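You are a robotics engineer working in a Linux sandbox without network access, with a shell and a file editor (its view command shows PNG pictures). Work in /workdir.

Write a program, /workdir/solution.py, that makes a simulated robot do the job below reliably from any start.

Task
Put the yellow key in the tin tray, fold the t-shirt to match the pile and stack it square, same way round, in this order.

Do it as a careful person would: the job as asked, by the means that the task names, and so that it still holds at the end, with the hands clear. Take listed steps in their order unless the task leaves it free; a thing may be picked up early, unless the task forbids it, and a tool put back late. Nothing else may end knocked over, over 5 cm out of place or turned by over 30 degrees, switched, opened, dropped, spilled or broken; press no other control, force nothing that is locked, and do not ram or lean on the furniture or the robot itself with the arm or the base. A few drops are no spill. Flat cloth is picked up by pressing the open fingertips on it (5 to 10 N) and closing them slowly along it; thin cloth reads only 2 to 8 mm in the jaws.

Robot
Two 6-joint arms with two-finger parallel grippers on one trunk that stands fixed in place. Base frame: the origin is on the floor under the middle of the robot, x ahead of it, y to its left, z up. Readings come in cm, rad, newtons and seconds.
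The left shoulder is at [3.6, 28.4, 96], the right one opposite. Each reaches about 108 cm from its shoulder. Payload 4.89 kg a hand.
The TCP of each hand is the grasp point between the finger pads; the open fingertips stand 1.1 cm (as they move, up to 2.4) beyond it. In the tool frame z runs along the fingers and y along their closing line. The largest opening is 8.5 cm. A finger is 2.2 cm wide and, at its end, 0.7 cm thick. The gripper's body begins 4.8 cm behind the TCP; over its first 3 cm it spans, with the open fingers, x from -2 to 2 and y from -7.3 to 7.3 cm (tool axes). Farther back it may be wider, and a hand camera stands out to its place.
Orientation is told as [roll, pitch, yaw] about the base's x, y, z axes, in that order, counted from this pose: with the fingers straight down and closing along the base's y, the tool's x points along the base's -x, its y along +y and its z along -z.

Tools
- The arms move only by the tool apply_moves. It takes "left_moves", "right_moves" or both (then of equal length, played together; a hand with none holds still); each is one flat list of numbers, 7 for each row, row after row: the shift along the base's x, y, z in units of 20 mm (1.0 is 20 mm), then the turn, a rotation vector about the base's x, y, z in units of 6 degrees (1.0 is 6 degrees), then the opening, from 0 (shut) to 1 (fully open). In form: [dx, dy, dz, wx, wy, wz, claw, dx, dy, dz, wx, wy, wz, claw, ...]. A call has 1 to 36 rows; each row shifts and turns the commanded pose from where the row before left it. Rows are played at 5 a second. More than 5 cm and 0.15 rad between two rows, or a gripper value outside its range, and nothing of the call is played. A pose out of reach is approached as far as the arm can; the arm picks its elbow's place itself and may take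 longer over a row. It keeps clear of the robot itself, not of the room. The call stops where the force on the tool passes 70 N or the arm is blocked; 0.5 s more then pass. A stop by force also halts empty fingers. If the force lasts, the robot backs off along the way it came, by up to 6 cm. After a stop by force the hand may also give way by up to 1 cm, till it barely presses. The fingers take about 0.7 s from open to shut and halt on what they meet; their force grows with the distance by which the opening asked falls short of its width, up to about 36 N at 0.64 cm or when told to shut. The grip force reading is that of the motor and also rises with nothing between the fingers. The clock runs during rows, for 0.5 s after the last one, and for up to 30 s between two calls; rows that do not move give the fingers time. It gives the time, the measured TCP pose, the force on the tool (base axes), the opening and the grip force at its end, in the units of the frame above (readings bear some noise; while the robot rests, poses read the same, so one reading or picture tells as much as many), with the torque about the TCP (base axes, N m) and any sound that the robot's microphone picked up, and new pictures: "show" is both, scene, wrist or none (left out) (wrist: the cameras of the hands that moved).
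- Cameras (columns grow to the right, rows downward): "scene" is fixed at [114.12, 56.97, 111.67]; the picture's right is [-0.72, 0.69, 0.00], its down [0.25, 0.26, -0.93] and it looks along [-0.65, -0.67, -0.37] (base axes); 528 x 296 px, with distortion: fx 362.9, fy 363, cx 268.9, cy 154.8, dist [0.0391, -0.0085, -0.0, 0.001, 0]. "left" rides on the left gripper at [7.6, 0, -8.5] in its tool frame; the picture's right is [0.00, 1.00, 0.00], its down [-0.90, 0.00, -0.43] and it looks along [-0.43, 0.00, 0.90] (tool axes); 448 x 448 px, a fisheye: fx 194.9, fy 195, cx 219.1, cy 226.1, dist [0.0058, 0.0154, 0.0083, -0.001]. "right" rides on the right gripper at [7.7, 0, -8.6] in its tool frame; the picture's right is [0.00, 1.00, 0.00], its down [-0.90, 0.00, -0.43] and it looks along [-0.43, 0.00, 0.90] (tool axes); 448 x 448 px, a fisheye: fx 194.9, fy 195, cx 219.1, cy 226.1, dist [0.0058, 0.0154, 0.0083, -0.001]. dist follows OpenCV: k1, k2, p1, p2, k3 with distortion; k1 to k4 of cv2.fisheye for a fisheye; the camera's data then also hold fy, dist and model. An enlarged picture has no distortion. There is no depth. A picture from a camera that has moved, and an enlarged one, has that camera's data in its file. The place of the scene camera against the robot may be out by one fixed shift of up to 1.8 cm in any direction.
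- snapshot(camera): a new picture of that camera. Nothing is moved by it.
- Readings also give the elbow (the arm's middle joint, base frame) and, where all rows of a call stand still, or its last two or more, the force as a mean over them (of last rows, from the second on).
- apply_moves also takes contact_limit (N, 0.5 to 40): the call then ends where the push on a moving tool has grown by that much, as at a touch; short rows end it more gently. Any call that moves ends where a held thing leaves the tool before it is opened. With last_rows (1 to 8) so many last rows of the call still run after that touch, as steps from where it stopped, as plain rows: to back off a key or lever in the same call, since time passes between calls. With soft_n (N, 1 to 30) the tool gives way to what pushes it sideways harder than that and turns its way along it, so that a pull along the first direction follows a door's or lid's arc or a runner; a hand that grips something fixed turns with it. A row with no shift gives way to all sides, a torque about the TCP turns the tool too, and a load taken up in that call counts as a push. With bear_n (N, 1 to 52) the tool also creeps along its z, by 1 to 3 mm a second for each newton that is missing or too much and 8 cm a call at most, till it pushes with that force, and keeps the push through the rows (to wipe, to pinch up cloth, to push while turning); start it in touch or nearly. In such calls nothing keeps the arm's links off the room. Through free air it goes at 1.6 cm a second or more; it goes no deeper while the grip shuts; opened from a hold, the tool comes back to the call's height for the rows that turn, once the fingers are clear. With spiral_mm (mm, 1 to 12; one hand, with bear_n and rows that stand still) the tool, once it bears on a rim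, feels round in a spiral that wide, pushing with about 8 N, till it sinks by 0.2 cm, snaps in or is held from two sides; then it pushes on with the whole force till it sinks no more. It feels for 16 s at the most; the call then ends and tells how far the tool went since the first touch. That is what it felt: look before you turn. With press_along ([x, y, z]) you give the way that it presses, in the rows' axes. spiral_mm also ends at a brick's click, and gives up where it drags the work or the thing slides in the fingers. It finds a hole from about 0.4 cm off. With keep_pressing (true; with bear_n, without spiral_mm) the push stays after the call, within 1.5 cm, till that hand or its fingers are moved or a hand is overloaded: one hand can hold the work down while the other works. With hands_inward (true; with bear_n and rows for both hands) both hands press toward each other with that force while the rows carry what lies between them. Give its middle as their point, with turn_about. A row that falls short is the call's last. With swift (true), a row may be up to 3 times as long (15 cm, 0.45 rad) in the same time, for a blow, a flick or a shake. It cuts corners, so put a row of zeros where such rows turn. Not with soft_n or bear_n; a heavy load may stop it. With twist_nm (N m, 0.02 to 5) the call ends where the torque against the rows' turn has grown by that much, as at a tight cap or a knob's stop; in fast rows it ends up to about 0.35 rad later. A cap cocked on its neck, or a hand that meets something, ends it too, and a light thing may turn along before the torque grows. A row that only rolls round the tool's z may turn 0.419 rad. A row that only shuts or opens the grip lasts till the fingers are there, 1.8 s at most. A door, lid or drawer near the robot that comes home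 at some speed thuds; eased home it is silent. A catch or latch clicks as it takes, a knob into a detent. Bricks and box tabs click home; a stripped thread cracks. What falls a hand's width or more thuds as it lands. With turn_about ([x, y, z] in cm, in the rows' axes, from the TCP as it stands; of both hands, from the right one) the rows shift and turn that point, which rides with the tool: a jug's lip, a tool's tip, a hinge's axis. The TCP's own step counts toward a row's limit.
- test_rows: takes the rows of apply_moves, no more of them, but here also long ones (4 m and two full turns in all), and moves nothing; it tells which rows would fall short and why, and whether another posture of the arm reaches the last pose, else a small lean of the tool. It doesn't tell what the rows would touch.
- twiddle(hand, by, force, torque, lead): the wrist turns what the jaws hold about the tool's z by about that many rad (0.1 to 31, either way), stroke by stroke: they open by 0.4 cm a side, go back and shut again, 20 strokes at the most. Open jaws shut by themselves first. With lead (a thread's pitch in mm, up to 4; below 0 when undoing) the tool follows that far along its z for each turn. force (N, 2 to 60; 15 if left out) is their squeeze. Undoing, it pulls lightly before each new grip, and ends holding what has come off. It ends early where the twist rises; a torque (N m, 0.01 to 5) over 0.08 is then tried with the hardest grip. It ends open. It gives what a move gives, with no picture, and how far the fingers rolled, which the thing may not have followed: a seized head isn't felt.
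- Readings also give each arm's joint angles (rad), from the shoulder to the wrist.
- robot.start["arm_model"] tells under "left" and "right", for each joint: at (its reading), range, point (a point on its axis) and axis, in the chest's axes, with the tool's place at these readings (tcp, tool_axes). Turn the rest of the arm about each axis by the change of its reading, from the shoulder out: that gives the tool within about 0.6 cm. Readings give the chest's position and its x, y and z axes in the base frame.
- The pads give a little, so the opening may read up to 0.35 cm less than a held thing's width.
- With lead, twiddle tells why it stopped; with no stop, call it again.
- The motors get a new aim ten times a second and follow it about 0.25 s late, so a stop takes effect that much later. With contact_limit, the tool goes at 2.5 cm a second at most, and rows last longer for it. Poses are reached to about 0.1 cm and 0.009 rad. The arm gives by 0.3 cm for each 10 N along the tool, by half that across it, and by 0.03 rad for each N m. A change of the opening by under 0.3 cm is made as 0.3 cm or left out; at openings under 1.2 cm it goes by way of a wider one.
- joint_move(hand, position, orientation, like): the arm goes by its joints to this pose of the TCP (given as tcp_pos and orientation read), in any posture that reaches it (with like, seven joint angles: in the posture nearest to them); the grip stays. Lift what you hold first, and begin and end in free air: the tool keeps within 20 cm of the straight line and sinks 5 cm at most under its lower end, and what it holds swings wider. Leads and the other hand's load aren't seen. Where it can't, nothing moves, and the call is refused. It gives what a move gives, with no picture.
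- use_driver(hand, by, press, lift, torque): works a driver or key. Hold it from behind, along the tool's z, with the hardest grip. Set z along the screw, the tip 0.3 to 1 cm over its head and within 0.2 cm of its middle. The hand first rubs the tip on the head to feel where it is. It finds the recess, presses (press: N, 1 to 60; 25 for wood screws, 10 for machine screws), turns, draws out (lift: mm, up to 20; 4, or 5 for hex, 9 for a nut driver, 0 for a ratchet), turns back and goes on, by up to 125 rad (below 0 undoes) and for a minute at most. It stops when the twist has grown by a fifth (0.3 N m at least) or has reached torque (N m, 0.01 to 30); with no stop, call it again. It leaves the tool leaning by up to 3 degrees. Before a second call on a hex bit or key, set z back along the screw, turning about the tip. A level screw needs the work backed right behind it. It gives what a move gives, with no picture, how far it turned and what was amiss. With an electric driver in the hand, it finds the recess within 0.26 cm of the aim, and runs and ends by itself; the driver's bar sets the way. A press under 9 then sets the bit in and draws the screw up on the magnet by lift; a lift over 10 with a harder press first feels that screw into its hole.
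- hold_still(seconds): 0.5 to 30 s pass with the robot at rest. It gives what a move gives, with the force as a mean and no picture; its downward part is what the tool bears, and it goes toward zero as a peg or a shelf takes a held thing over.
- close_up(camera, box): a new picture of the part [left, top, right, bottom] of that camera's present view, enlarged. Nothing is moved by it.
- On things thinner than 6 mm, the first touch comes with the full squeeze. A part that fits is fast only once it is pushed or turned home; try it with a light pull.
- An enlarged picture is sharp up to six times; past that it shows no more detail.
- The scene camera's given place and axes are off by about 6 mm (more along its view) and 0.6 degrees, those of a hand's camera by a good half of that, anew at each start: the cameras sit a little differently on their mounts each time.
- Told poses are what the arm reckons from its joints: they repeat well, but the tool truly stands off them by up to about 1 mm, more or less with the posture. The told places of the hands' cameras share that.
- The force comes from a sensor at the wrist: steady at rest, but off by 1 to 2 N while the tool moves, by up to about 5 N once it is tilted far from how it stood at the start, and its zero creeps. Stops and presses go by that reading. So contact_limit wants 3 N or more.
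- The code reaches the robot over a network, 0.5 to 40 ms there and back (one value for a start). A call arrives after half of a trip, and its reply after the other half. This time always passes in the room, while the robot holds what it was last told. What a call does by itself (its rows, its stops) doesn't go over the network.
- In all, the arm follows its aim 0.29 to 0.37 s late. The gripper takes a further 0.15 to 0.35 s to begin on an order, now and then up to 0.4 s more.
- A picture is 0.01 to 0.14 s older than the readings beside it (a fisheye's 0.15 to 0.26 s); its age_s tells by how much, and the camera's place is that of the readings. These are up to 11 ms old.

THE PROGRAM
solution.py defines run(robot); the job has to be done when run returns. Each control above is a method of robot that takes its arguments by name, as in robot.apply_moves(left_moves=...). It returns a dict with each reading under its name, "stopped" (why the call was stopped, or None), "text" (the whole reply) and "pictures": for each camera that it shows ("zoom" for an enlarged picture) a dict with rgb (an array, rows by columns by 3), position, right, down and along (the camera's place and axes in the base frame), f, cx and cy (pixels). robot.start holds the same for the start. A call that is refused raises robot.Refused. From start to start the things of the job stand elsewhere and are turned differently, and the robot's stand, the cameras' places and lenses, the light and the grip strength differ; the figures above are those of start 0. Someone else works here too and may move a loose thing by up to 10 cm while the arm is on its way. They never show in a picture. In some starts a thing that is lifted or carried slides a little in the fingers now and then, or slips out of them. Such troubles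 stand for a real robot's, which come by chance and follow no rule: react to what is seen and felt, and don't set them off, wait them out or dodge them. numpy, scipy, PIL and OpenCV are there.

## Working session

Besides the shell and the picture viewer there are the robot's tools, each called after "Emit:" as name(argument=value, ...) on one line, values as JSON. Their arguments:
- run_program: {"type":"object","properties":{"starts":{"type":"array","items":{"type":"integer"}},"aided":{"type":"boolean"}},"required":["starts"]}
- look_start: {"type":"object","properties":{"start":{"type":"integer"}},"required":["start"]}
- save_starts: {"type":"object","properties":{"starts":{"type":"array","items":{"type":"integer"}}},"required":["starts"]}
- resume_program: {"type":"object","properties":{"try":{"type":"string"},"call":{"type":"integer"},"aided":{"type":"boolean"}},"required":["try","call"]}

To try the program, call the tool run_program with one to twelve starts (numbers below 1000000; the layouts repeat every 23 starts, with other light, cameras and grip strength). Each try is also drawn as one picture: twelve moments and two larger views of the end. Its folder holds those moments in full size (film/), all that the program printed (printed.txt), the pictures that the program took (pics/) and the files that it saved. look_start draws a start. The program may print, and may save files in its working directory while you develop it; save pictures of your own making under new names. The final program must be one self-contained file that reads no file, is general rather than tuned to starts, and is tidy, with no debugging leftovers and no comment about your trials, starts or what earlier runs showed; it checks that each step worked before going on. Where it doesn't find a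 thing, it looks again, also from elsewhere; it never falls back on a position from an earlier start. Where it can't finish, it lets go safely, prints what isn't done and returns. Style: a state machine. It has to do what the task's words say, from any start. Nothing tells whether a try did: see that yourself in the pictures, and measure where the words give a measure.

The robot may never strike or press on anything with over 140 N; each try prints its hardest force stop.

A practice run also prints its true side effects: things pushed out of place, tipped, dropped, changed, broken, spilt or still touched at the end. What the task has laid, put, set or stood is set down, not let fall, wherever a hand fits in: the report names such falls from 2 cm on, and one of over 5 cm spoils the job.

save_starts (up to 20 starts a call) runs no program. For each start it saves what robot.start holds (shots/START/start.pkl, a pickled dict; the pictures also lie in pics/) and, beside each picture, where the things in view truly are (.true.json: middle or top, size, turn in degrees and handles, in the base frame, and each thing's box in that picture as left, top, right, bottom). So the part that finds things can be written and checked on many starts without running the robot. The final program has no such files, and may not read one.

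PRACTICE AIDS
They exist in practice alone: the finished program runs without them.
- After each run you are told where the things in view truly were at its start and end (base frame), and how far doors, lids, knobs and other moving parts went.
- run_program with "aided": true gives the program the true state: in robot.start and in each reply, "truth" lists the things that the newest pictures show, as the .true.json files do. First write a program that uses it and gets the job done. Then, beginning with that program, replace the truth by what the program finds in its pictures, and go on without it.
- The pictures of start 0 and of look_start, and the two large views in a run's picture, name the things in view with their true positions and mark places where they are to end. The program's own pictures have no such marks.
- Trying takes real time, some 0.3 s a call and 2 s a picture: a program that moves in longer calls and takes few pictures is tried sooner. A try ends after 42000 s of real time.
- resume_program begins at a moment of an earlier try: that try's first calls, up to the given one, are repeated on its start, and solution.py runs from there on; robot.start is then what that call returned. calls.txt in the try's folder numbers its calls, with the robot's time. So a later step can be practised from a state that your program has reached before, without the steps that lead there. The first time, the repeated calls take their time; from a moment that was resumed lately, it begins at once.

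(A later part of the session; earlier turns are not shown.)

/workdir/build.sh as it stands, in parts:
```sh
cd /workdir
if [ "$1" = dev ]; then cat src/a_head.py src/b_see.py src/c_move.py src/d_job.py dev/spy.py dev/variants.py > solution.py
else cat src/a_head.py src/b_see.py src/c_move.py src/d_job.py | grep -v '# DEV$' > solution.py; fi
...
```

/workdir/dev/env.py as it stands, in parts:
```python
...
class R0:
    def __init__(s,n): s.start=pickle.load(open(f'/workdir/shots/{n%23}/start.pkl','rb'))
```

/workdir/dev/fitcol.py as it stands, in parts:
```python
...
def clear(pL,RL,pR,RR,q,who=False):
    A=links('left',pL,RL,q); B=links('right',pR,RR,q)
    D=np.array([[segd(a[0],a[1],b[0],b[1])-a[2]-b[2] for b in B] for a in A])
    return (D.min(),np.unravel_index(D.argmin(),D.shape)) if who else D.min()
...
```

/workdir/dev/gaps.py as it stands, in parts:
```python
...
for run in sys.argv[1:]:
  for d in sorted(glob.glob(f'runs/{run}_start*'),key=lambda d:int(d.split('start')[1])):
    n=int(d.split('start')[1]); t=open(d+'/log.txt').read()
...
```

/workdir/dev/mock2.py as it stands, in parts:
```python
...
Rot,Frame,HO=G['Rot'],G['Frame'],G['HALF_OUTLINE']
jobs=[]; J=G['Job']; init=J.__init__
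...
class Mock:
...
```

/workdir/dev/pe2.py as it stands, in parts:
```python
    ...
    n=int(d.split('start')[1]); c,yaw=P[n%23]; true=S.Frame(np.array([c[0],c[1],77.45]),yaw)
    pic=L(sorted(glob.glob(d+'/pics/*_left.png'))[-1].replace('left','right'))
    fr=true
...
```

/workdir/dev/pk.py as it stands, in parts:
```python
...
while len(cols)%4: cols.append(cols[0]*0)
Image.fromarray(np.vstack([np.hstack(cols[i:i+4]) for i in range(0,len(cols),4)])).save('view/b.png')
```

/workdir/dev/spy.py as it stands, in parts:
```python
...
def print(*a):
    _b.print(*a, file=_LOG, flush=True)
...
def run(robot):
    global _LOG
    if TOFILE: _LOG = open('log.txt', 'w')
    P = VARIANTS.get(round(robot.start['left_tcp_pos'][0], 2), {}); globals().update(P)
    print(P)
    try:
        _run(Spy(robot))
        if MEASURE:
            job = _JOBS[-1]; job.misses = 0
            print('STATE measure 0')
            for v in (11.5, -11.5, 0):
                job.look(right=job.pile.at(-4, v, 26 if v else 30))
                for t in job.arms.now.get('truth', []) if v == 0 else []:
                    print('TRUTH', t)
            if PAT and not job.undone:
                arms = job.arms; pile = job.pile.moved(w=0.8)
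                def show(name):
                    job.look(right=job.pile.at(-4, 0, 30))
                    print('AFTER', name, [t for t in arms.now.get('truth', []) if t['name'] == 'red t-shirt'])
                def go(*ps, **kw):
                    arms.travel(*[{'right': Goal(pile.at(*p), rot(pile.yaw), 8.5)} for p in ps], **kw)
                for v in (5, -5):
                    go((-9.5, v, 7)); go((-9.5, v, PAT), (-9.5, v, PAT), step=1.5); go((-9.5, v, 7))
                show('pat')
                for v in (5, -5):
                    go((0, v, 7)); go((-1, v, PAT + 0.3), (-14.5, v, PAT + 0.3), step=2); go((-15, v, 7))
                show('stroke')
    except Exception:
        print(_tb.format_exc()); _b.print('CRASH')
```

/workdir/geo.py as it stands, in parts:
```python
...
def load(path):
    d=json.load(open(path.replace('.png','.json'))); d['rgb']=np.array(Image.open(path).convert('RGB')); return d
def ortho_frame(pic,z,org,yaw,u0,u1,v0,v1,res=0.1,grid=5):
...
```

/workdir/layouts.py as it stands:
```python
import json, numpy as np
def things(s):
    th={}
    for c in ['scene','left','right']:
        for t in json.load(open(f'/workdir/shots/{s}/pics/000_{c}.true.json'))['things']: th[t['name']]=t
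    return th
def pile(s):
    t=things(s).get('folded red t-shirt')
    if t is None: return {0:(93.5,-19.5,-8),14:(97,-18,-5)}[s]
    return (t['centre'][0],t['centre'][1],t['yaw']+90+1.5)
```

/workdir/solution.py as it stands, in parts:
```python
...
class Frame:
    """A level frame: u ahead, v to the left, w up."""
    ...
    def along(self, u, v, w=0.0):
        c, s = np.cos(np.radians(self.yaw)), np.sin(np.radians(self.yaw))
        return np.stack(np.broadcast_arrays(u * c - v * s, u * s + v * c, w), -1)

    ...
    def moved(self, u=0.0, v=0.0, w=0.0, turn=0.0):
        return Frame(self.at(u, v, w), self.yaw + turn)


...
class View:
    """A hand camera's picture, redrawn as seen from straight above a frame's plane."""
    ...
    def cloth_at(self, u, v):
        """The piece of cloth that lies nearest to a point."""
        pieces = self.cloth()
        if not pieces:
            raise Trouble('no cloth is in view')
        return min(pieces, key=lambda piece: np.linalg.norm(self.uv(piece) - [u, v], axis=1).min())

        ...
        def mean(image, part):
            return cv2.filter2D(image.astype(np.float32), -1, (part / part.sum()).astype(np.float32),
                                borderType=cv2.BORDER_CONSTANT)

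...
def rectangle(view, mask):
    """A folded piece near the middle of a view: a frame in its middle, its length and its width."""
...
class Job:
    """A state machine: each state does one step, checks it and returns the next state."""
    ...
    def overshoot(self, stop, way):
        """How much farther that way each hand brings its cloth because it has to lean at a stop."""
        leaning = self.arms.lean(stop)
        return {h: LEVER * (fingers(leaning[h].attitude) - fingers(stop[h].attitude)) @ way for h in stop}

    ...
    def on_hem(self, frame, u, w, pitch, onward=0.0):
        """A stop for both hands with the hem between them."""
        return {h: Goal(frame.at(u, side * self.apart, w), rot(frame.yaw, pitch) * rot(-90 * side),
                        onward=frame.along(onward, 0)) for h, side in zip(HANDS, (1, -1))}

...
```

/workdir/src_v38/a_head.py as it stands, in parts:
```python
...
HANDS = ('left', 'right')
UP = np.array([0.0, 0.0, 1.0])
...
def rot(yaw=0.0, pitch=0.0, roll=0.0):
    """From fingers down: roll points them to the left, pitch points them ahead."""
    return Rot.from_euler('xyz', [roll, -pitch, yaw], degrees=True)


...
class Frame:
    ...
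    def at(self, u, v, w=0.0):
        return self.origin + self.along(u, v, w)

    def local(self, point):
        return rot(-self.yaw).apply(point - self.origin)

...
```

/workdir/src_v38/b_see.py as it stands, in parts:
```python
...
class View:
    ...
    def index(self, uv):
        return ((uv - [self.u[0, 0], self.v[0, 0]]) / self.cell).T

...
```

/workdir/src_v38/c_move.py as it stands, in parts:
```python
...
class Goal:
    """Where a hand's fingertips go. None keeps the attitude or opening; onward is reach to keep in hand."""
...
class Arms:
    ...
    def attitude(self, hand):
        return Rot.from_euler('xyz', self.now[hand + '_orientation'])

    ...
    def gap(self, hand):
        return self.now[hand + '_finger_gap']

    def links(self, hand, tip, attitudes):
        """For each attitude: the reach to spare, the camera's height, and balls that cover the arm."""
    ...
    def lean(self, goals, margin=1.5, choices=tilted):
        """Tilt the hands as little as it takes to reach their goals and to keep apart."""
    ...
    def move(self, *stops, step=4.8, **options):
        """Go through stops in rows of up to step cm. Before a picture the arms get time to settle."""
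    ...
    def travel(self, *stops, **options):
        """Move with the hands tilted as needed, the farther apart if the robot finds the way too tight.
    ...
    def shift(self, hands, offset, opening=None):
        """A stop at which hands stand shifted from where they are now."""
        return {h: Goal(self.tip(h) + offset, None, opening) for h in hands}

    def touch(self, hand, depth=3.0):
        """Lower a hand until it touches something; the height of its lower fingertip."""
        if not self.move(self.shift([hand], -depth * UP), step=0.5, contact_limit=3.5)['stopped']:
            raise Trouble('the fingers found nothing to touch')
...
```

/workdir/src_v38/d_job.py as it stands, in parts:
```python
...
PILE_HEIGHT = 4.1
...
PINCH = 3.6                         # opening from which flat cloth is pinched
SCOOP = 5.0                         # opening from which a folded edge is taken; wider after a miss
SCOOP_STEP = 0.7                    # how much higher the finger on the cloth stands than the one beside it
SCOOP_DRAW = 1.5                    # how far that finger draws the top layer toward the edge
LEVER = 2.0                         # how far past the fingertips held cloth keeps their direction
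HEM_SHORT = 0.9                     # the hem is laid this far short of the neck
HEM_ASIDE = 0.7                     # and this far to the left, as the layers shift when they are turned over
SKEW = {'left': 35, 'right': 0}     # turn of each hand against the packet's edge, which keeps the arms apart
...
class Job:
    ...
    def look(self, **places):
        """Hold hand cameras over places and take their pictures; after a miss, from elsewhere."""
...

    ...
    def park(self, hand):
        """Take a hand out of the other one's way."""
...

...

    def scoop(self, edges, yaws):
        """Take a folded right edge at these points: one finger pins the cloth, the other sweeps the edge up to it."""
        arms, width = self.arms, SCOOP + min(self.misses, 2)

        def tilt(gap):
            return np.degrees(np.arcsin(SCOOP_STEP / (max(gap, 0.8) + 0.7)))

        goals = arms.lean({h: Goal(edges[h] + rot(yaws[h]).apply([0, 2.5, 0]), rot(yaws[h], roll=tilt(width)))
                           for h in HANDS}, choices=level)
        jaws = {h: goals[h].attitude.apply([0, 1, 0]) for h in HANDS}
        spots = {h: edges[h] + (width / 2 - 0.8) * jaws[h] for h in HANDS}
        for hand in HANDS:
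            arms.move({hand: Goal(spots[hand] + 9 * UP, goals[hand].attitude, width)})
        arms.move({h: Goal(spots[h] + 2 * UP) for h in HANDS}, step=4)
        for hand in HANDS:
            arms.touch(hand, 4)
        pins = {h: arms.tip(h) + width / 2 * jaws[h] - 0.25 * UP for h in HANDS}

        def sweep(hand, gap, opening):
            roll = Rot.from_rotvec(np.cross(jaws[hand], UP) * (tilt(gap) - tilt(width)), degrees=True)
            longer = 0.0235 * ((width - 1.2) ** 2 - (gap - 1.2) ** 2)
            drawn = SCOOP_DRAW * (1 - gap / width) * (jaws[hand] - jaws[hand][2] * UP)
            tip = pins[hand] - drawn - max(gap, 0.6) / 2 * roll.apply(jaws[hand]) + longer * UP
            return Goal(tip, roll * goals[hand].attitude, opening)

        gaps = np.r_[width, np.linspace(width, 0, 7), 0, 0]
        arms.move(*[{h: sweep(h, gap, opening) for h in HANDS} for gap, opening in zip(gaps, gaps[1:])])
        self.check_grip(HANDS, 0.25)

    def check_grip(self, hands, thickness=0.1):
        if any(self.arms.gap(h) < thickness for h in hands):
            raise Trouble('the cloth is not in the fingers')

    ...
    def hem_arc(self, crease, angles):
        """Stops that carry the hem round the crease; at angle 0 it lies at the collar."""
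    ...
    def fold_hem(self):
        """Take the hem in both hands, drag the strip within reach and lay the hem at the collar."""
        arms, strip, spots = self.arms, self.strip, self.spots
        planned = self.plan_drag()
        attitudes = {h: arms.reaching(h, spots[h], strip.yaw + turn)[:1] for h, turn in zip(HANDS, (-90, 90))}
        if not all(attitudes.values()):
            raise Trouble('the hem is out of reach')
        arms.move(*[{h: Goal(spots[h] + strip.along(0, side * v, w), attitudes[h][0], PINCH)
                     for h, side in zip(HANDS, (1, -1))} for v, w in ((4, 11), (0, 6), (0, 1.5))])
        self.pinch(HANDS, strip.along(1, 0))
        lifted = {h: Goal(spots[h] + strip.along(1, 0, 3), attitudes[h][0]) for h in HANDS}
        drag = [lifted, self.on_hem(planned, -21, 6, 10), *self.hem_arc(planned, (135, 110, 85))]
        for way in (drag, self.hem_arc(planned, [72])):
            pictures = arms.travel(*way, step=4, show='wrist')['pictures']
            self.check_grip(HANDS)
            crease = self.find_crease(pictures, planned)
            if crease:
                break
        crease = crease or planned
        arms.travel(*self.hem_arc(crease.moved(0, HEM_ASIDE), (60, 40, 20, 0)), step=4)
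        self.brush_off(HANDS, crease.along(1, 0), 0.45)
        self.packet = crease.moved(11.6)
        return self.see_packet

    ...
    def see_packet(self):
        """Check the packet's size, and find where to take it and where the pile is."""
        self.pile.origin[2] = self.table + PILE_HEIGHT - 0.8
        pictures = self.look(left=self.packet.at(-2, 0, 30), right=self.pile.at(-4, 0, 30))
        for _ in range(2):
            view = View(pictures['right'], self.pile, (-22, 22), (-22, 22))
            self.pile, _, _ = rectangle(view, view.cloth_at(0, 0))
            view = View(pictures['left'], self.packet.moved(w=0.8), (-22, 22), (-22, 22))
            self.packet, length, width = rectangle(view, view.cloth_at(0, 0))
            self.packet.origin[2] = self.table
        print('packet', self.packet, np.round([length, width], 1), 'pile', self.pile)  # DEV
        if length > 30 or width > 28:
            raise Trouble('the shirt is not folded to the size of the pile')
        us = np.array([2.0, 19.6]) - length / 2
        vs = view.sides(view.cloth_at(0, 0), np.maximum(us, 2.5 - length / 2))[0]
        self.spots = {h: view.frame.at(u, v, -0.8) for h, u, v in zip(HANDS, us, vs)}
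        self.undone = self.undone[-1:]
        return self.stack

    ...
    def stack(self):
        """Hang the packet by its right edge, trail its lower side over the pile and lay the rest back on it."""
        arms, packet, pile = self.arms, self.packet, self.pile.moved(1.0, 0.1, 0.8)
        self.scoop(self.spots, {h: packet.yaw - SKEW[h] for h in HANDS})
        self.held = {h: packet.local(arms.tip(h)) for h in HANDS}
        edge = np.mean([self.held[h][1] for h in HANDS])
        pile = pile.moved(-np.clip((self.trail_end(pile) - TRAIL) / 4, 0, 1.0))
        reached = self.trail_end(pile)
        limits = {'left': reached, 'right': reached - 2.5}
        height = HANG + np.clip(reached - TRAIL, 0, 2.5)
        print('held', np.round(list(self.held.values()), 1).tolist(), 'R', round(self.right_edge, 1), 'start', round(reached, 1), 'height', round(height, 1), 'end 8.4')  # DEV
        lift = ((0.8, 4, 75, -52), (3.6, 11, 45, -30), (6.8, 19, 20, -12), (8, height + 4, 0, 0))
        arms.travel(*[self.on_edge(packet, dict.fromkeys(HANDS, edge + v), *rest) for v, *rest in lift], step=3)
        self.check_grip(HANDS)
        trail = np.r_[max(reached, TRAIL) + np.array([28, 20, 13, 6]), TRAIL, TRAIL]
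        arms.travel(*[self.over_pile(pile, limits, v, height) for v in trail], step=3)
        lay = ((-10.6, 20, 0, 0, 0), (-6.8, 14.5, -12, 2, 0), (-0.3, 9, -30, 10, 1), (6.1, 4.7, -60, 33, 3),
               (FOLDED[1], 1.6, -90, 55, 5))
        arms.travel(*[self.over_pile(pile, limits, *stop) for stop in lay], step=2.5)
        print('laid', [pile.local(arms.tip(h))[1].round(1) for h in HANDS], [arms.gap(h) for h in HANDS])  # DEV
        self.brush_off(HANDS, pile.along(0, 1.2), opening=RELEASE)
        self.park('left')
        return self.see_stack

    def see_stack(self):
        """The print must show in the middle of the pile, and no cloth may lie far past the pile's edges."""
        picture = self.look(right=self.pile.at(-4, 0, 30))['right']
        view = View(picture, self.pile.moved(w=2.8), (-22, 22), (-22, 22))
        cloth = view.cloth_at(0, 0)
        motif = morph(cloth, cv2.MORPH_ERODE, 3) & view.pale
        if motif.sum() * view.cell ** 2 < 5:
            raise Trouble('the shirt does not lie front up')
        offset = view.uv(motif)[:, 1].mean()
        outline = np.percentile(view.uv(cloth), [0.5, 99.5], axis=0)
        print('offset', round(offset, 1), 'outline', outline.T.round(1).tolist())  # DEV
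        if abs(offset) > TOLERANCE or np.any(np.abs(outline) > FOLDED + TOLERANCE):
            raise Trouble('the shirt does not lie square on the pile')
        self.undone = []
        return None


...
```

```bash
cd /workdir; cat dev/reach.py | head -30; cat dev/mock2.py; cat dev/same.py
```

```text
import sys,pickle; sys.path.insert(0,'/workdir'); sys.path.insert(0,'/workdir/dev')
from stage import pl
import numpy as np
G={}; exec(''.join(open(f'/workdir/src/{f}.py').read() for f in ('a_head','b_see','c_move','d_job')),G); globals().update(G)
class R: pass
for n in range(23):
    r=R(); r.start=pickle.load(open(f'/workdir/shots/{n}/start.pkl','rb')); A=Arms(r); A.floor=74.1
    p=pl(n); F=Frame(np.array([p[0],p[1],78.2]),p[2]); out=[]
    def far(u,w,tilts):
        for v in np.arange(-14,5,0.25):
            att=tilts*hold(F.yaw,0,35,0); reach=A.links('left',F.at(u,v,w),att)[0]
            if reach.max()>0.4: return v
    big=Rot.from_rotvec([(a,b,0) for a in range(-96,97,4) for b in range(-96,97,4)],degrees=True)
    print(n,np.round(p,1),A.base['left'].round(1),[far(-8.2,w,TILTS) for w in (14,20,25,28)],[far(-8.2,w,big) for w in (14,20,25,28)],[far(-9.7,w,big) for w in (25,)])
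"""Kinematic stand-in with drawn pictures, only to catch errors before a slow run."""
import sys, pickle, numpy as np, cv2, time
sys.path.insert(0,'/workdir')
from layouts import things, pile
G={}
src=open('/workdir/solution.py').read(); exec(compile(src,'solution.py','exec'),G)
Rot,Frame,HO=G['Rot'],G['Frame'],G['HALF_OUTLINE']
jobs=[]; J=G['Job']; init=J.__init__
def i2(s,r): init(s,r); jobs.append(s)
J.__init__=i2
def rect(a,b,c,d): return np.array([(a,c),(b,c),(b,d),(a,d)],float)
class Mock:
    class Refused(Exception): pass
    def __init__(s,n):
        s.start=pickle.load(open(f'/workdir/shots/{n}/start.pkl','rb')); s.s=dict(s.start); T=things(n)
        c=np.array(T['red t-shirt']['own_corners']); ax=(c[2]+c[3]-c[0]-c[1])
        s.F=Frame(np.array([*(c[0]+c[1])[:2]/2,74.3]),np.degrees(np.arctan2(ax[1],ax[0])))
        p={0:(91.4,-22.3,-2),14:(93.5,-16.5,17)}.get(n,pile(n)); s.G=Frame(np.array([p[0],p[1],77.3]),p[2])
        s.K=Frame(np.array([*T['yellow key']['centre'][:2],75.2]),T['yellow key']['yaw']+90); s.T=Frame(np.array([*T['tin tray']['centre'][:2],75.8]),T['tin tray']['yaw'])
        s.edge={4:45,2:45,16:45,22:45,15:45,0:55,5:55,8:55,10:55,20:55,13:60,14:60}.get(n,50); s.stage=0; s.claw={'left':1,'right':1}; s.worst={}; s.key=True; s.off=0; s.path=[]
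        k=s.start['pictures']['left']; c,r=np.meshgrid(np.arange(448),np.arange(448)); x=(c-k['cx'])/k['f']; y=(r-k['cy'])/k['fy']; t=np.hypot(x,y)+1e-9
        s.ray=np.stack([x/t*np.sin(t),y/t*np.sin(t),np.cos(t)],-1); s.k=k
    def render(s,h):
        R=Rot.from_euler('xyz',s.s[h+'_orientation'])*Rot.from_euler('y',180,degrees=True); p=np.array(s.s[h+'_tcp_pos'])+R.apply([7.6,0,-8.5])
        A=R.apply([[0,1,0],[-.902,0,-.431],[-.431,0,.902]]); d=s.ray@A; im=np.full((448,448,3),(50,35,28),np.uint8)
        def draw(F,poly,col):
            t=(F.origin[2]-p[2])/np.minimum(d[...,2],-1e-3); uv=F.local((p+d*t[...,None]).reshape(-1,3))[:,:2].reshape(448,448,2)
            m=np.zeros((1500,1500),np.uint8); cv2.fillPoly(m,[np.round((poly+[10,75])*10).astype(np.int32)+[100,0]][:1] if 0 else [np.round((poly+[20,60])*10).astype(np.int32)],1)
            q=((uv+[20,60])*10).astype(np.float32); im[cv2.remap(m,q[...,0],q[...,1],cv2.INTER_NEAREST)>0]=col
        draw(Frame(np.array([0,0,74.])),rect(s.edge,s.edge+76,-50,75),(220,220,215))
        full=np.vstack([HO,HO[::-1]*[1,-1]]); st=s.stage
        if st>=1: full[:,1]=np.maximum(full[:,1],-10.6)
        if st>=2: full[:,1]=np.minimum(full[:,1],10.6)
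        if st==3: full[:,0]=np.maximum(full[:,0],25.5)
        if st<4: draw(s.F,full,(205,95,85))
        draw(s.G,rect(-11.6,11.6,-10.5,10.5),(205,95,85))
        if st>=4: draw(s.G.moved(w=2),rect(-6,0,-3,3)+[0,s.off],(230,230,230))
        draw(s.T,rect(-5.5,5.5,-4.25,4.25),(70,70,70)); draw(s.T,rect(-4.9,4.9,-3.65,3.65),(170,170,170))
        if s.key:
            for r,c in ((rect(-3.9,.4,-1,1),(230,190,60)),(rect(0,3.9,-.5,.5),(230,190,60)),(rect(-3,-.3,-.7,.7),(230,230,230))): draw(s.K,r,c)
        return dict(s.k,rgb=im,position=p,right=A[0],down=A[1],along=A[2],dist=np.zeros(4))
    def test_rows(s,**kw): return dict(text='every row is in reach')
    def snapshot(s,camera): return dict(s.s,pictures={camera:s.render(camera)})
    def note(s,k,v):
        if v<s.worst.get(k,(1e9,))[0]: s.worst[k]=(round(float(v),1),round(s.s['time']))
    def apply_moves(s,show='none',contact_limit=None,**kw):
        H=[h for h in ('left','right') if h+'_moves' in kw]; rows={h:np.array(kw[h+'_moves']).reshape(-1,7) for h in H}; A=jobs[-1].arms; s.s['stopped']=None
        n=len(rows[H[0]]); assert n<=36 and all(len(r)==n for r in rows.values())
        P={h:(np.array(s.s[h+'_tcp_pos']),Rot.from_euler('xyz',s.s[h+'_orientation'])) for h in ('left','right')}
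        for i in range(n):
            for h in H:
                r=rows[h][i]; assert np.linalg.norm(r[:3])*2<=5 and np.radians(np.linalg.norm(r[3:6])*6)<=0.15 and 0<=r[6]<=1,r
                P[h]=(P[h][0]+2*r[:3],Rot.from_rotvec(np.radians(6*r[3:6]))*P[h][1])
                if s.claw[h]==0 and r[6]>0 and h=='left': s.stage+=1
                if h=='right' and abs(s.claw[h]*8.5-1.3)<.01 and r[6]*8.5>2:
                    s.K=Frame(s.T.origin-[0,0,.4],s.T.yaw); s.key=True
                if s.stage>=4 and len(H)==1 and h=='right' and r[6]==0: s.off=0
                s.claw[h]=r[6]
            L={h:A.links(h,P[h][0]+2.35*P[h][1].apply([0,0,-1]),Rot.concatenate([P[h][1]])) for h in P}
            for h in H:
                s.note('reach'+h[0],L[h][0][0]); s.note('cam',L[h][1][0]-74)
                x=P[h][1].apply([1,0,0]); lk=L[h][2][0,7]-L[h][2][0,10]; z=P[h][1].apply([0,0,-1]); s.note('j6',175-abs(np.degrees(np.arctan2(np.cross(lk,x)@z,lk@x)))); s.note('x',P[h][0][0])
            s.path.append((s.s['time'],dict(P)))
            s.note('apart',(G['cdist'](L['left'][2][0],L['right'][2][0])-L['left'][3][:,None]-L['right'][3]).min())
            if s.stage==2 and s.claw['left']==0 and len(H)==2:
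                hd=(P['left'][0]+P['right'][0])/2; tail=s.F.at(38,0); v=(tail-hd)[:2]
                if np.linalg.norm(v)>36: s.F=Frame(np.array([*hd[:2],74.3]),np.degrees(np.arctan2(v[1],v[0]))).moved(-2)
            if contact_limit:
                p,R=P[H[0]]; low=min((p+R.apply([0,k*s.claw[H[0]]*4.25,-2.15]))[2] for k in (-1,1))
                if low<74.2+4*(s.stage>=4)+(0.6 if abs(s.claw[H[0]]*8.5-1.3)<.01 else 0): s.s['stopped']='touch'; break
        for h in H:
            s.s[h+'_tcp_pos']=P[h][0].round(2).tolist(); s.s[h+'_orientation']=P[h][1].as_euler('xyz').round(3).tolist(); g=s.claw[h]*8.5
            s.s[h+'_finger_gap']=1.88 if abs(g-1.3)<.01 else round(max(0.7,g),2)
            if abs(g-1.3)<.01: s.key=False
        s.s['time']+=(i+1)*0.2+0.5
        return dict(s.s,text='',pictures={h:s.render(h) for h in H} if show!='none' else {})
if __name__=='__main__':
    import io,contextlib,traceback
    G['SHOTS']=G['TOFILE']=False
    for n in map(int,sys.argv[2:]):
        m=Mock(n); o=io.StringIO()
        try:
            with contextlib.redirect_stdout(o): G['run'](m)
        except Exception: o.write(traceback.format_exc()[-700:]); print(o.getvalue()[-1100:])
        if sys.argv[1]=='v': print(o.getvalue())
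        elif 'TROUBLE' in o.getvalue() or 'CRASH' in o.getvalue(): print(o.getvalue()[-700:])
        print(n,'t',round(m.s['time']),m.worst,[l[l.find('start'):] if l[0]=='h' else l[5:] for l in o.getvalue().split('\n') if l.startswith(('held','spot'))],'packet',np.round([*jobs[-1].packet.origin[:2],jobs[-1].packet.yaw]) if jobs[-1].packet else None)
import sys, hashlib, io, contextlib; sys.path.insert(0,'/workdir/dev')
import mock2, numpy as np
for n in (0, 5, 13, 17):
    m=mock2.Mock(n); o=io.StringIO()
    with contextlib.redirect_stdout(o): mock2.G['run'](m)
    a=np.array([np.r_[P['left'][0],P['right'][0],P['left'][1].as_rotvec(),P['right'][1].as_rotvec()] for _,P in m.path])
    print(n,len(a),round(float(np.abs(a).sum()),2),repr(o.getvalue()))
```

```bash
cd /workdir; cat > dev/edges.py <<'EOF'
"""Right edge of the packet, for runs sorted by the right hand's side lean at the hem's lay-down."""
import sys, glob, re, numpy as np, cv2, pickle
sys.path.insert(0,'/workdir')
from geo import *
import solution as S
def L(f):
    p=load(f)
    for k in ('position','right','down','along'): p[k]=np.array(p[k])
    return p
def enh(x):
    g=x.astype(np.float32).mean(2); bl=cv2.GaussianBlur(g,(0,0),10); g=cv2.GaussianBlur(g,(0,0),1)
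    m=np.median(g); return np.repeat(np.clip(128+(g-m)*3.2*100/m,0,255)[...,None],3,2).astype(np.uint8)
class R: pass
out=[]
for run in sys.argv[1:]:
  for d in glob.glob(f'runs/{run}_start*'):
    n=int(d.split('start')[1]); pic=L(sorted(glob.glob(d+'/pics/*_left.png'))[-1])
    fr=S.Frame(np.array([pic['position'][0]+2,pic['position'][1],75.0]))
    for _ in range(3):
        v=S.View(pic,fr,(-24,24),(-24,24)); fr,l,w=S.rectangle(v,v.cloth_at(0,0))
    r=R(); r.start=pickle.load(open(f'shots/{n%23}/start.pkl','rb')); job=S.Job(r); job.arms.floor=74.2; job.apart=7.9
    cr=fr.moved(-11.6,0,-0.8); stop=job.on_hem(cr,20.2,2.2,-25,4.5)
    ov=job.overshoot(stop,cr.along(0,1)); ou=job.overshoot(stop,cr.along(1,0))
    a=np.ascontiguousarray(enh(ortho_frame(pic,75.0,fr.origin,fr.yaw,-14,14,-12,0,0.08,0)))
    for k in range(-10,-4): cv2.line(a,(int(-k/0.08),0),(int(-k/0.08),8),(255,0,0),1)
    cv2.line(a,(0,int((14-7.4)/0.08)),(12,int((14-7.4)/0.08)),(255,0,0),1)
    cv2.putText(a,f"{n} {ov['right']:.2f}",(3,340),0,0.55,(0,255,0),2)
    out.append((ov['right'],a)); print(run,n,'side',{h:round(float(x),2) for h,x in ov.items()},'ahead',{h:round(float(x),2) for h,x in ou.items()})
ims=[a for _,a in sorted(out,key=lambda x:x[0])]
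while len(ims)%8: ims.append(ims[0]*0)
Image.fromarray(np.vstack([np.hstack(ims[i:i+8]) for i in range(0,len(ims),8)])).save('view/b.png')
EOF
python3 dev/edges.py 033 038
```

```text
033 58 side {'left': 0.0, 'right': 0.89} ahead {'left': 0.0, 'right': 1.08}
033 64 side {'left': 0.0, 'right': 0.48} ahead {'left': 0.0, 'right': 0.44}
033 50 side {'left': 0.0, 'right': 0.4} ahead {'left': 0.0, 'right': 0.52}
033 63 side {'left': 0.0, 'right': 0.39} ahead {'left': 0.0, 'right': 0.53}
033 61 side {'left': 0.0, 'right': 0.37} ahead {'left': 0.0, 'right': 0.82}
033 68 side {'left': 0.0, 'right': 0.32} ahead {'left': 0.0, 'right': 0.71}
033 57 side {'left': 0.0, 'right': 0.45} ahead {'left': 0.0, 'right': 0.6}
033 54 side {'left': 0.0, 'right': 1.03} ahead {'left': 0.0, 'right': 1.18}
033 48 side {'left': 0.0, 'right': 0.66} ahead {'left': 0.0, 'right': 0.94}
033 65 side {'left': 0.0, 'right': 0.64} ahead {'left': 0.0, 'right': 0.67}
033 67 side {'left': 0.0, 'right': 0.52} ahead {'left': 0.0, 'right': 0.67}
033 69 side {'left': 0.0, 'right': 0.5} ahead {'left': 0.0, 'right': 0.83}
038 116 side {'left': 0.0, 'right': 0.14} ahead {'left': 0.0, 'right': 0.53}
038 118 side {'left': 0.0, 'right': 1.11} ahead {'left': 0.0, 'right': 1.44}
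038 117 side {'left': 0.0, 'right': 0.8} ahead {'left': 0.0, 'right': 0.78}
038 121 side {'left': 0.0, 'right': 0.79} ahead {'left': 0.0, 'right': 1.06}
038 122 side {'left': 0.0, 'right': 0.67} ahead {'left': 0.0, 'right': 0.79}
038 123 side {'left': 0.0, 'right': 1.02} ahead {'left': 0.0, 'right': 1.32}
038 125 side {'left': 0.0, 'right': 0.62} ahead {'left': 0.0, 'right': 1.1}
038 120 side {'left': 0.0, 'right': 1.02} ahead {'left': 0.0, 'right': 1.56}
038 124 side {'left': 0.0, 'right': 0.64} ahead {'left': 0.0, 'right': 1.09}
038 119 side {'left': 0.0, 'right': 0.5} ahead {'left': 0.0, 'right': 0.41}
038 126 side {'left': 0.0, 'right': 0.65} ahead {'left': 0.0, 'right': 0.81}
038 115 side {'left': 0.0, 'right': 0.44} ahead {'left': 0.0, 'right': 0.99}
```

View /workdir/view/b.png

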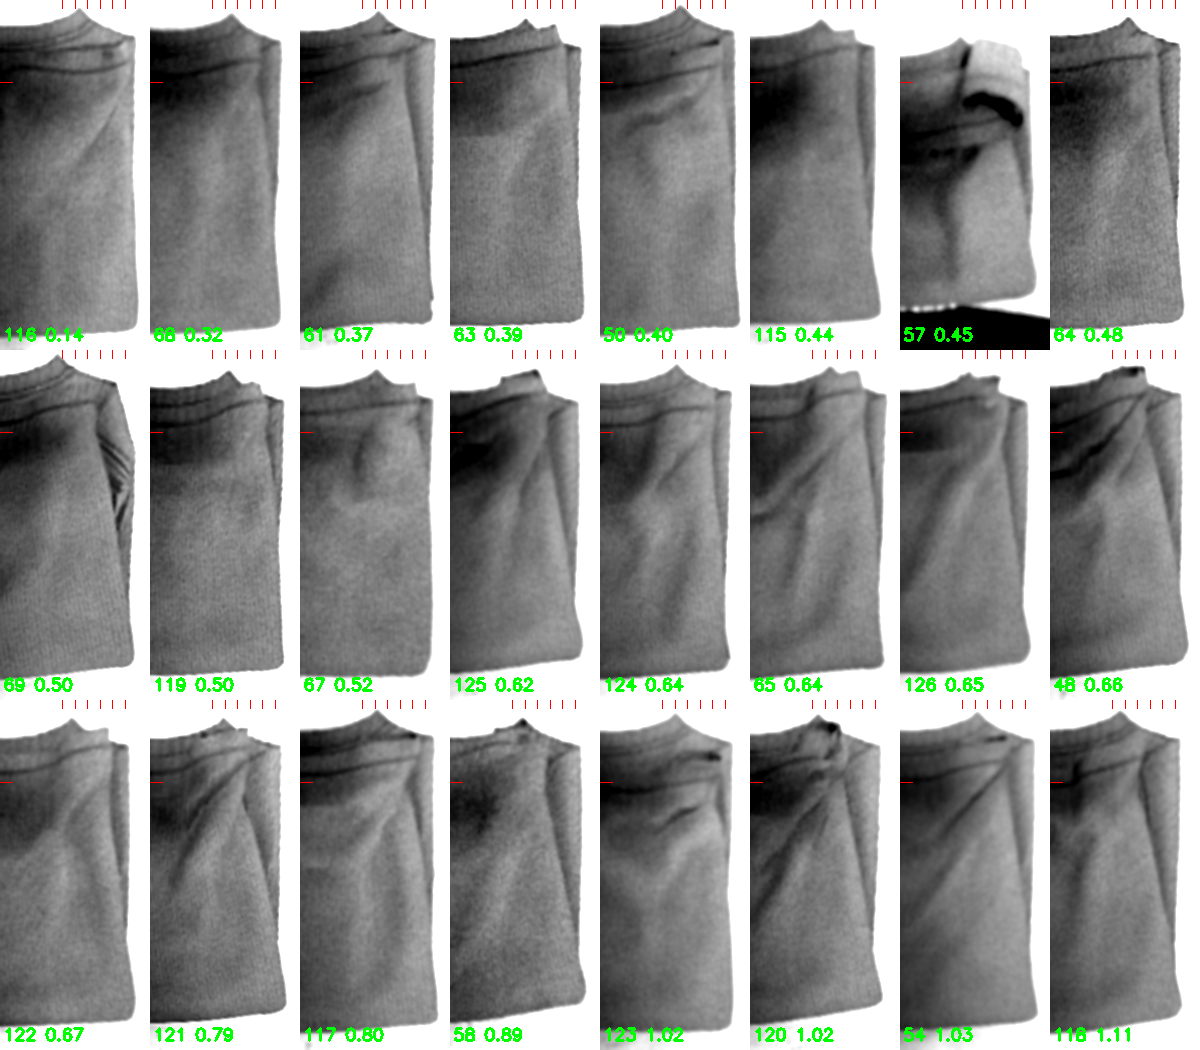

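```bash
cd /workdir; python3 - <<'EOF'
p='src/d_job.py'; s=open(p).read()
def rep(a,b):
    global s
    assert s.count(a)==1,a
    s=s.replace(a,b)
rep("""SCOOP = 5.0                         # opening from which a folded edge is taken; wider after a miss
""","""SCOOP = 5.0                         # opening from which a folded edge is taken; wider after a miss
ALL_LAYERS = 0.52                   # the least that the packet's edge reads in the jaws with the hem in it
""")
rep("HEM_ASIDE = 0.7  ","HEM_ASIDE = 1.1  ")
a=s.index("    def scoop(self"); b=s.index("    def check_grip")
s=s[:a]+'''    def scoop(self, hands, wider=0.0):
        """Take the packet's right edge: one finger pins the cloth, the other sweeps the edge up to it."""
        arms, width = self.arms, SCOOP + min(self.misses + wider, 2)
        edges, yaws = self.spots, {h: self.packet.yaw - SKEW[h] for h in HANDS}

        def tilt(gap):
            return np.degrees(np.arcsin(SCOOP_STEP / (max(gap, 0.8) + 0.7)))

        goals = arms.lean({h: Goal(edges[h] + rot(yaws[h]).apply([0, 2.5, 0]), rot(yaws[h], roll=tilt(width)))
                           for h in HANDS}, choices=level)
        jaws = {h: goals[h].attitude.apply([0, 1, 0]) for h in hands}
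        spots = {h: edges[h] + (width / 2 - 0.8) * jaws[h] for h in hands}
        for hand in reversed(hands):
            arms.move({hand: Goal(spots[hand] + 9 * UP, goals[hand].attitude, width)})
        arms.move({h: Goal(spots[h] + 2 * UP) for h in hands}, step=4)
        for hand in hands:
            arms.touch(hand, 4)
        pins = {h: arms.tip(h) + width / 2 * jaws[h] - 0.25 * UP for h in hands}

        def sweep(hand, gap, opening):
            roll = Rot.from_rotvec(np.cross(jaws[hand], UP) * (tilt(gap) - tilt(width)), degrees=True)
            longer = 0.0235 * ((width - 1.2) ** 2 - (gap - 1.2) ** 2)
            drawn = SCOOP_DRAW * (1 - gap / width) * (jaws[hand] - jaws[hand][2] * UP)
            tip = pins[hand] - drawn - max(gap, 0.6) / 2 * roll.apply(jaws[hand]) + longer * UP
            return Goal(tip, roll * goals[hand].attitude, opening)

        gaps = np.r_[width, np.linspace(width, 0, 7), 0, 0]
        arms.move(*[{h: sweep(h, gap, opening) for h in hands} for gap, opening in zip(gaps, gaps[1:])])

'''+s[b:]
rep("""        crease = crease or planned
        arms.travel(*self.hem_arc(crease.moved(0, HEM_ASIDE), (60, 40, 20, 0)), step=4)
""","""        crease = crease or planned
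        aside = HEM_ASIDE - self.overshoot(*self.hem_arc(crease, [0]), crease.along(0, 1))['right']
        print('aside', round(aside, 2))  # DEV
        arms.travel(*self.hem_arc(crease.moved(0, aside), (60, 40, 20, 0)), step=4)
""")
rep('''        """Check the packet's size, and find where to take it and where the pile is."""
        self.pile.origin[2] = self.table + PILE_HEIGHT - 0.8
        pictures = self.look(left=self.packet.at(-2, 0, 30), right=self.pile.at(-4, 0, 30))
        for _ in range(2):
            view = View(pictures['right'], self.pile, (-22, 22), (-22, 22))
            self.pile, _, _ = rectangle(view, view.cloth_at(0, 0))
            view = View(pictures['left'], self.packet.moved(w=0.8), (-22, 22), (-22, 22))
''','''        """Check the packet's size, and find it and the pile with one camera, whose errors then cancel."""
        self.pile.origin[2] = self.table + PILE_HEIGHT - 0.8
        self.park('left')
        pictures = [self.look(right=place)['right'] for place in (self.pile.at(-6, 0, 30), self.packet.at(-6, -6, 30))]
        for _ in range(2):
            view = View(pictures[0], self.pile, (-22, 22), (-22, 22))
            self.pile, _, _ = rectangle(view, view.cloth_at(0, 0))
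            view = View(pictures[1], self.packet.moved(w=0.8), (-22, 22), (-22, 22))
''')
rep("""        self.scoop(self.spots, {h: packet.yaw - SKEW[h] for h in HANDS})
""","""        self.scoop(HANDS)
        if arms.gap('right') < ALL_LAYERS:
            print('rescoop', arms.gap('right'))  # DEV
            arms.move(arms.shift(['right'], 0 * UP, 2.2), arms.shift(['right'], 4 * UP))
            self.scoop(['right'], 1.5)
        self.check_grip(HANDS, 0.25)
""")
rep("""        picture = self.look(right=self.pile.at(-4, 0, 30))['right']
        view = View(picture, self.pile.moved(w=2.8), (-22, 22), (-22, 22))""","""        picture = self.look(right=self.pile.at(-6, 0, 30))['right']
        view = View(picture, self.pile.moved(w=2), (-22, 22), (-22, 22))""")
open(p,'w').write(s)
EOF
sed -i 's/job.look(right=job.pile.at(-4, v, 26 if v else 30))/job.look(right=job.pile.at(-6, v, 26 if v else 30))/' dev/spy.py
sh build.sh dev; time python3 dev/mock2.py q 0 3 5 8 12 13 14 17 18 22 2>&1 | cut -c1-330
```

```text
0 t 110 {'reachl': (0.0, 35), 'cam': (3.3, 25), 'j6': (84.9, 49), 'x': (35.7, 57), 'reachr': (0.3, 76), 'apart': (0.8, 94)} ['[ 35.5 -25.    0. ] [  0. -34.  -1.] 25.0', '[37.3 26.   0. ] [0. 0. 4.] 27.0', 'start -12.0 height 24.4 end 8.4'] packet [72. 21.  4.]
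3 t 107 {'reachl': (0.8, 28), 'cam': (4.1, 80), 'j6': (54.2, 47), 'x': (34.8, 55), 'reachr': (0.7, 83), 'apart': (2.0, 77)} ['[ 37.3 -26.    0. ] [ 0.  0. -3.] 27.0', '[37.3 26.   0. ] [ 0.  0. -3.] 27.0', 'start -12.0 height 24.4 end 8.4'] packet [70. 39.  4.]
5 t 112 {'reachl': (0.3, 22), 'cam': (4.1, 84), 'j6': (48.6, 50), 'x': (36.1, 59), 'reachr': (0.3, 57), 'apart': (2.6, 81)} ['[ 37.3 -26.    0. ] [ -0.  -4. -11.] 27.0', '[37.3 26.   0. ] [  0. -20.  -6.] 26.8', 'start -12.0 height 24.4 end 8.4'] packet [72. 38.  2.]
8 t 110 {'reachl': (0.2, 36), 'cam': (6.0, 28), 'j6': (57.8, 58), 'x': (36.3, 58), 'reachr': (0.1, 56), 'apart': (1.4, 80)} ['[ 37.3 -26.    0. ] [  0. -20.  -4.] 27.0', '[37.3 26.   0. ] [  0. -16.   1.] 26.8', 'start -12.0 height 24.4 end 8.4'] packet [72. 34.  0.]
12 t 111 {'reachl': (0.4, 23), 'cam': (7.1, 84), 'j6': (55.6, 58), 'x': (32.9, 58), 'reachr': (0.6, 99), 'apart': (-0.0, 95)} ['[ 37.3 -26.    0. ] [-0. -2.  0.] 27.0', '[37.3 26.   0. ] [0. 0. 0.] 26.8', 'start -12.0 height 24.4 end 8.4'] packet [68. 34.  0.]
13 t 113 {'reachl': (0.1, 90), 'cam': (3.8, 40), 'j6': (58.5, 50), 'x': (41.0, 58), 'reachr': (0.6, 77), 'apart': (0.8, 96)} ['[ 37.3 -26.    0. ] [  0. -26. -14.] 27.0', '[37.3 26.   0. ] [ -0. -32.  -9.] 27.0', 'start -8.0 height 26.9 end 8.4'] packet [77. 24.  3.]
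14 t 112 {'reachl': (0.3, 22), 'cam': (3.6, 83), 'j6': (58.8, 49), 'x': (41.2, 57), 'reachr': (0.1, 55), 'apart': (-0.3, 95)} ['[ 37.3 -26.    0. ] [  0. -22. -12.] 27.0', '[37.3 26.   0. ] [ -0. -28.  -2.] 26.8', 'start -11.0 height 24.4 end 8.4'] packet [77. 34.  1.]
17 t 111 {'reachl': (0.0, 89), 'cam': (6.0, 25), 'j6': (75.8, 49), 'x': (31.5, 57), 'reachr': (0.7, 89), 'apart': (0.4, 94)} ['[ 37.3 -26.    0. ] [  0. -22.  -4.] 27.0', '[37.3 26.   0. ] [ 0.  0. -4.] 26.8', 'start -5.8 height 26.9 end 8.4'] packet [67. 19.  1.]
18 t 109 {'reachl': (0.1, 86), 'cam': (6.4, 23), 'j6': (88.3, 46), 'x': (31.0, 55), 'reachr': (0.8, 86), 'apart': (-0.0, 92)} ['[ 37.3 -26.    0. ] [ -0. -20.   4.] 27.0', '[37.3 26.   0. ] [0. 0. 4.] 26.8', 'start -8.5 height 26.9 end 8.4'] packet [67. 17.  4.]
22 t 111 {'reachl': (0.2, 22), 'cam': (7.2, 26), 'j6': (80.9, 13), 'x': (30.2, 57), 'reachr': (0.9, 64), 'apart': (0.9, 94)} ['[ 37.3 -26.    0. ] [  0. -16.   5.] 27.0', '[37.3 26.   0. ] [0. 0. 5.] 27.0', 'start -12.0 height 24.4 end 8.4'] packet [66. 22.  5.]
real	1m52.199s
user	1m49.029s
sys	0m8.170s
```

```bash
cd /workdir; cat > dev/clear.py <<'EOF'
import sys, io, contextlib; sys.path.insert(0,'/workdir/dev')
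import mock2, numpy as np
G=mock2.G; G['SHOTS']=G['TOFILE']=G['MEASURE']=False; G['ALL_LAYERS']=0.8; Rot=G['Rot']
J=G['Job']; marks={}
for name in ('see_packet','scoop','look'):
    def wrap(f,name=name):
        def g(s,*a,**k):
            m=s.arms.robot.r; t0=len(m.path); r=f(s,*a,**k); marks.setdefault(name,[]).append((t0,len(m.path),r,s.packet)); return r
        g.__name__=name; return g
    setattr(J,name,wrap(getattr(J,name)))
for n in map(int,sys.argv[1:]):
    marks.clear(); m=mock2.Mock(n); o=io.StringIO()
    with contextlib.redirect_stdout(o): G['run'](m)
    A=mock2.jobs[-1].arms
    def apart(a,b):
        out=[]
        for _,P in m.path[a:b]:
            L={h:A.links(h,P[h][0]+2.35*P[h][1].apply([0,0,-1]),Rot.concatenate([P[h][1]])) for h in P}
            out.append(((G['cdist'](L['left'][2][0],L['right'][2][0])-L['left'][3][:,None]-L['right'][3]).min(),L['right'][0][0]))
        return np.min(out,0).round(1).tolist()
    a,b=marks['see_packet'][0][:2]; pic=[x for x in marks['look'] if x[1]==b][0][2]['right']; pk=mock2.jobs[-1].packet
    d=pk.at(np.array([-13,-13,13,13]),np.array([-11,11,-11,11]))-pic['position']
    off=np.degrees(np.arccos(d@pic['along']/np.linalg.norm(d,axis=1)))
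    print(n,'look',apart(a,b),'scoops',[apart(*x[:2]) for x in marks['scoop']],'camera',pk.local(pic['position']).round(1),'att',m.path[b-1][1]['right'][1].as_euler('xyz',degrees=True).round(),'off axis',off.round(),'TROUBLE' in o.getvalue(),[l for l in o.getvalue().split('\n') if l.startswith('aside')])
EOF
for g in "0 1 2 3 4 5" "6 7 8 9 10 11" "12 13 14 15 16 17" "18 19 20 21 22"; do python3 dev/clear.py $g > "/tmp/clear_${g%% *}.txt" 2>&1 & done; wait; cat /tmp/clear_0.txt /tmp/clear_6.txt /tmp/clear_12.txt /tmp/clear_18.txt
```

```text
0 look [12.7, 1.7] scoops [[2.4, 0.2], [3.9, 0.3]] camera [-7.3 -5.9 30. ] att [  0. -10.   0.] off axis [47. 54.  6. 27.] False ['aside 0.62']
1 look [12.5, 1.9] scoops [[2.5, 4.9], [5.2, 4.0]] camera [-7.3 -5.8 30. ] att [  0. -10.   0.] off axis [47. 53.  8. 25.] False ['aside 0.71']
2 look [13.1, 1.6] scoops [[1.9, 0.9], [3.2, -0.0]] camera [-7.9 -5.7 29.3] att [  0. -14.   0.] off axis [50. 56.  9. 26.] False ['aside 0.45']
3 look [13.2, 0.9] scoops [[2.0, 1.7], [-1.6, 1.5]] camera [-9.4 -7.2 26.8] att [ 13. -26.  -4.] off axis [61. 62. 17. 25.] False ['aside 0.16']
4 look [11.9, 1.9] scoops [[2.3, 6.2], [5.1, 5.3]] camera [-7.3 -5.8 30. ] att [  0. -10.   0.] off axis [47. 53.  8. 26.] False ['aside 0.71']
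5 look [14.5, 1.2] scoops [[2.6, 1.6], [0.4, 1.6]] camera [-9.4 -7.4 26.8] att [ 13. -26.  -4.] off axis [62. 61. 18. 24.] False ['aside 0.36']
6 look [13.7, 1.3] scoops [[1.8, 0.5], [1.2, 0.2]] camera [-7.8 -6.5 29.3] att [  4. -14.  -1.] off axis [51. 55. 11. 24.] False ['aside 0.58']
7 look [13.4, 1.8] scoops [[2.3, 0.7], [4.9, -0.3]] camera [-7.3 -5.9 30. ] att [  0. -10.   0.] off axis [47. 53.  8. 25.] False ['aside 0.7']
8 look [14.7, 1.3] scoops [[1.4, 1.1], [-1.6, 0.5]] camera [-8.9 -7.  27.7] att [  9. -22.  -2.] off axis [58. 59. 16. 23.] False ['aside 0.19']
9 look [12.7, 1.3] scoops [[2.1, 0.5], [1.3, 0.4]] camera [-7.9 -6.5 29.3] att [  4. -14.  -1.] off axis [51. 54. 11. 24.] False ['aside 0.45']
10 look [13.3, 1.4] scoops [[2.0, 0.2], [3.2, 0.0]] camera [-7.3 -5.9 30. ] att [  0. -10.   0.] off axis [47. 53.  8. 26.] False ['aside 0.58']
11 look [13.4, 1.7] scoops [[2.4, 0.6], [4.0, 0.4]] camera [-7.2 -5.9 30. ] att [  0. -10.   0.] off axis [47. 53.  8. 25.] False ['aside 0.45']
12 look [14.0, 0.8] scoops [[1.8, 0.8], [0.2, 0.6]] camera [-7.8 -7.1 29.2] att [  8. -14.  -2.] off axis [52. 53. 13. 21.] False ['aside 0.57']
13 look [15.0, 1.3] scoops [[2.9, 0.6], [1.2, 0.4]] camera [-7.9 -6.5 29.3] att [  4. -14.  -1.] off axis [51. 55. 10. 25.] False ['aside 0.5']
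14 look [15.3, 0.7] scoops [[1.5, 1.5], [-1.7, 1.5]] camera [-9.3 -7.6 26.8] att [ 13. -26.  -4.] off axis [62. 61. 19. 23.] False ['aside 0.35']
15 look [12.3, 1.7] scoops [[1.9, 3.6], [5.2, 1.9]] camera [-7.3 -5.8 30. ] att [  0. -10.   0.] off axis [47. 54.  7. 26.] False ['aside 0.59']
16 look [12.4, 2.4] scoops [[2.5, 5.7], [5.2, 4.8]] camera [-7.2 -5.9 30. ] att [  0. -10.   0.] off axis [47. 53.  8. 25.] False ['aside 0.84']
17 look [12.0, 2.0] scoops [[2.2, 6.2], [5.0, 5.3]] camera [-7.3 -5.8 30. ] att [  0. -10.   0.] off axis [47. 53.  8. 26.] False ['aside 0.71']
18 look [12.3, 1.9] scoops [[2.1, 5.5], [4.1, 5.5]] camera [-7.3 -5.8 30. ] att [  0. -10.   0.] off axis [47. 54.  6. 27.] False ['aside 0.73']
19 look [13.0, 2.0] scoops [[2.0, 3.1], [5.2, 1.4]] camera [-7.2 -5.9 30. ] att [  0. -10.   0.] off axis [47. 53.  8. 26.] False ['aside 0.85']
20 look [12.8, 1.8] scoops [[3.8, 0.2], [4.5, 0.6]] camera [-7.3 -5.9 30. ] att [  0. -10.   0.] off axis [46. 56.  3. 31.] False ['aside 0.6']
21 look [12.9, 1.5] scoops [[2.0, 3.3], [3.7, 3.2]] camera [-7.3 -5.8 30. ] att [  0. -10.   0.] off axis [47. 53.  8. 25.] False ['aside 0.58']
22 look [13.0, 1.7] scoops [[2.0, 4.8], [5.4, 3.2]] camera [-7.2 -5.9 30. ] att [  0. -10.   0.] off axis [47. 55.  6. 28.] False ['aside 0.89']
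```

```bash
cd /workdir; python3 - <<'EOF'
p='src/d_job.py'; s=open(p).read()
def rep(a,b):
    global s
    assert s.count(a)==1,a
    s=s.replace(a,b)
rep("(self.pile.at(-6, 0, 30), self.packet.at(-6, -6, 30))","(self.pile.at(-8, 0, 30), self.packet.at(-8, -8, 30))")
rep("self.look(right=self.pile.at(-6, 0, 30))","self.look(right=self.pile.at(-8, 0, 30))")
rep("""        for hand in reversed(hands):
            arms.move({hand: Goal(spots[hand] + 9 * UP, goals[hand].attitude, width)})
""","""        for hand in reversed(hands):
            above = min(9, arms.tip(hand)[2] - self.table)
            arms.move({hand: Goal(spots[hand] + above * UP, goals[hand].attitude, width)})
""")
rep("arms.shift(['right'], 4 * UP))\n            self.scoop","arms.shift(['right'], 2.5 * UP))\n            self.scoop")
open(p,'w').write(s)
EOF
sh build.sh dev; for g in "3 5" "8 14" "12 6" "0 13"; do python3 dev/clear.py $g > "/tmp/clear_${g%% *}.txt" 2>&1 & done; wait; cat /tmp/clear_3.txt /tmp/clear_8.txt /tmp/clear_12.txt /tmp/clear_0.txt
```

```text
3 look [13.6, 1.4] scoops [[1.7, 1.9], [-1.8, 1.5]] camera [-10.8  -8.9  27.7] att [  9. -22.  -2.] off axis [53. 58. 10. 26.] False ['aside 0.16']
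5 look [14.8, 0.9] scoops [[2.2, 1.7], [-2.4, 1.3]] camera [-10.9  -8.9  27.7] att [  9. -22.  -2.] off axis [53. 57. 11. 25.] False ['aside 0.36']
8 look [14.7, 1.0] scoops [[1.4, 1.3], [-0.1, 1.3]] camera [-10.4  -8.3  28.5] att [  4. -18.  -1.] off axis [49. 55.  8. 26.] False ['aside 0.19']
14 look [15.3, 1.1] scoops [[2.1, 1.6], [-0.5, 1.6]] camera [-10.9  -8.8  27.7] att [  9. -22.  -2.] off axis [53. 57. 11. 25.] False ['aside 0.35']
12 look [13.9, 0.8] scoops [[1.8, 0.9], [0.0, 0.7]] camera [-9.7 -7.9 29.3] att [  0. -14.   0.] off axis [46. 54.  5. 27.] False ['aside 0.57']
6 look [13.7, 1.3] scoops [[1.8, 0.5], [1.1, 0.9]] camera [-9.1 -7.9 30. ] att [  0. -10.   0.] off axis [43. 52.  5. 28.] False ['aside 0.58']
0 look [12.7, 1.9] scoops [[2.4, 0.3], [3.8, 1.3]] camera [-9.2 -7.8 30. ] att [  0. -10.   0.] off axis [43. 53.  3. 29.] False ['aside 0.62']
13 look [15.0, 1.3] scoops [[2.5, 0.5], [1.8, 1.8]] camera [-9.2 -7.9 30. ] att [  0. -10.   0.] off axis [43. 53.  4. 29.] False ['aside 0.5']
```

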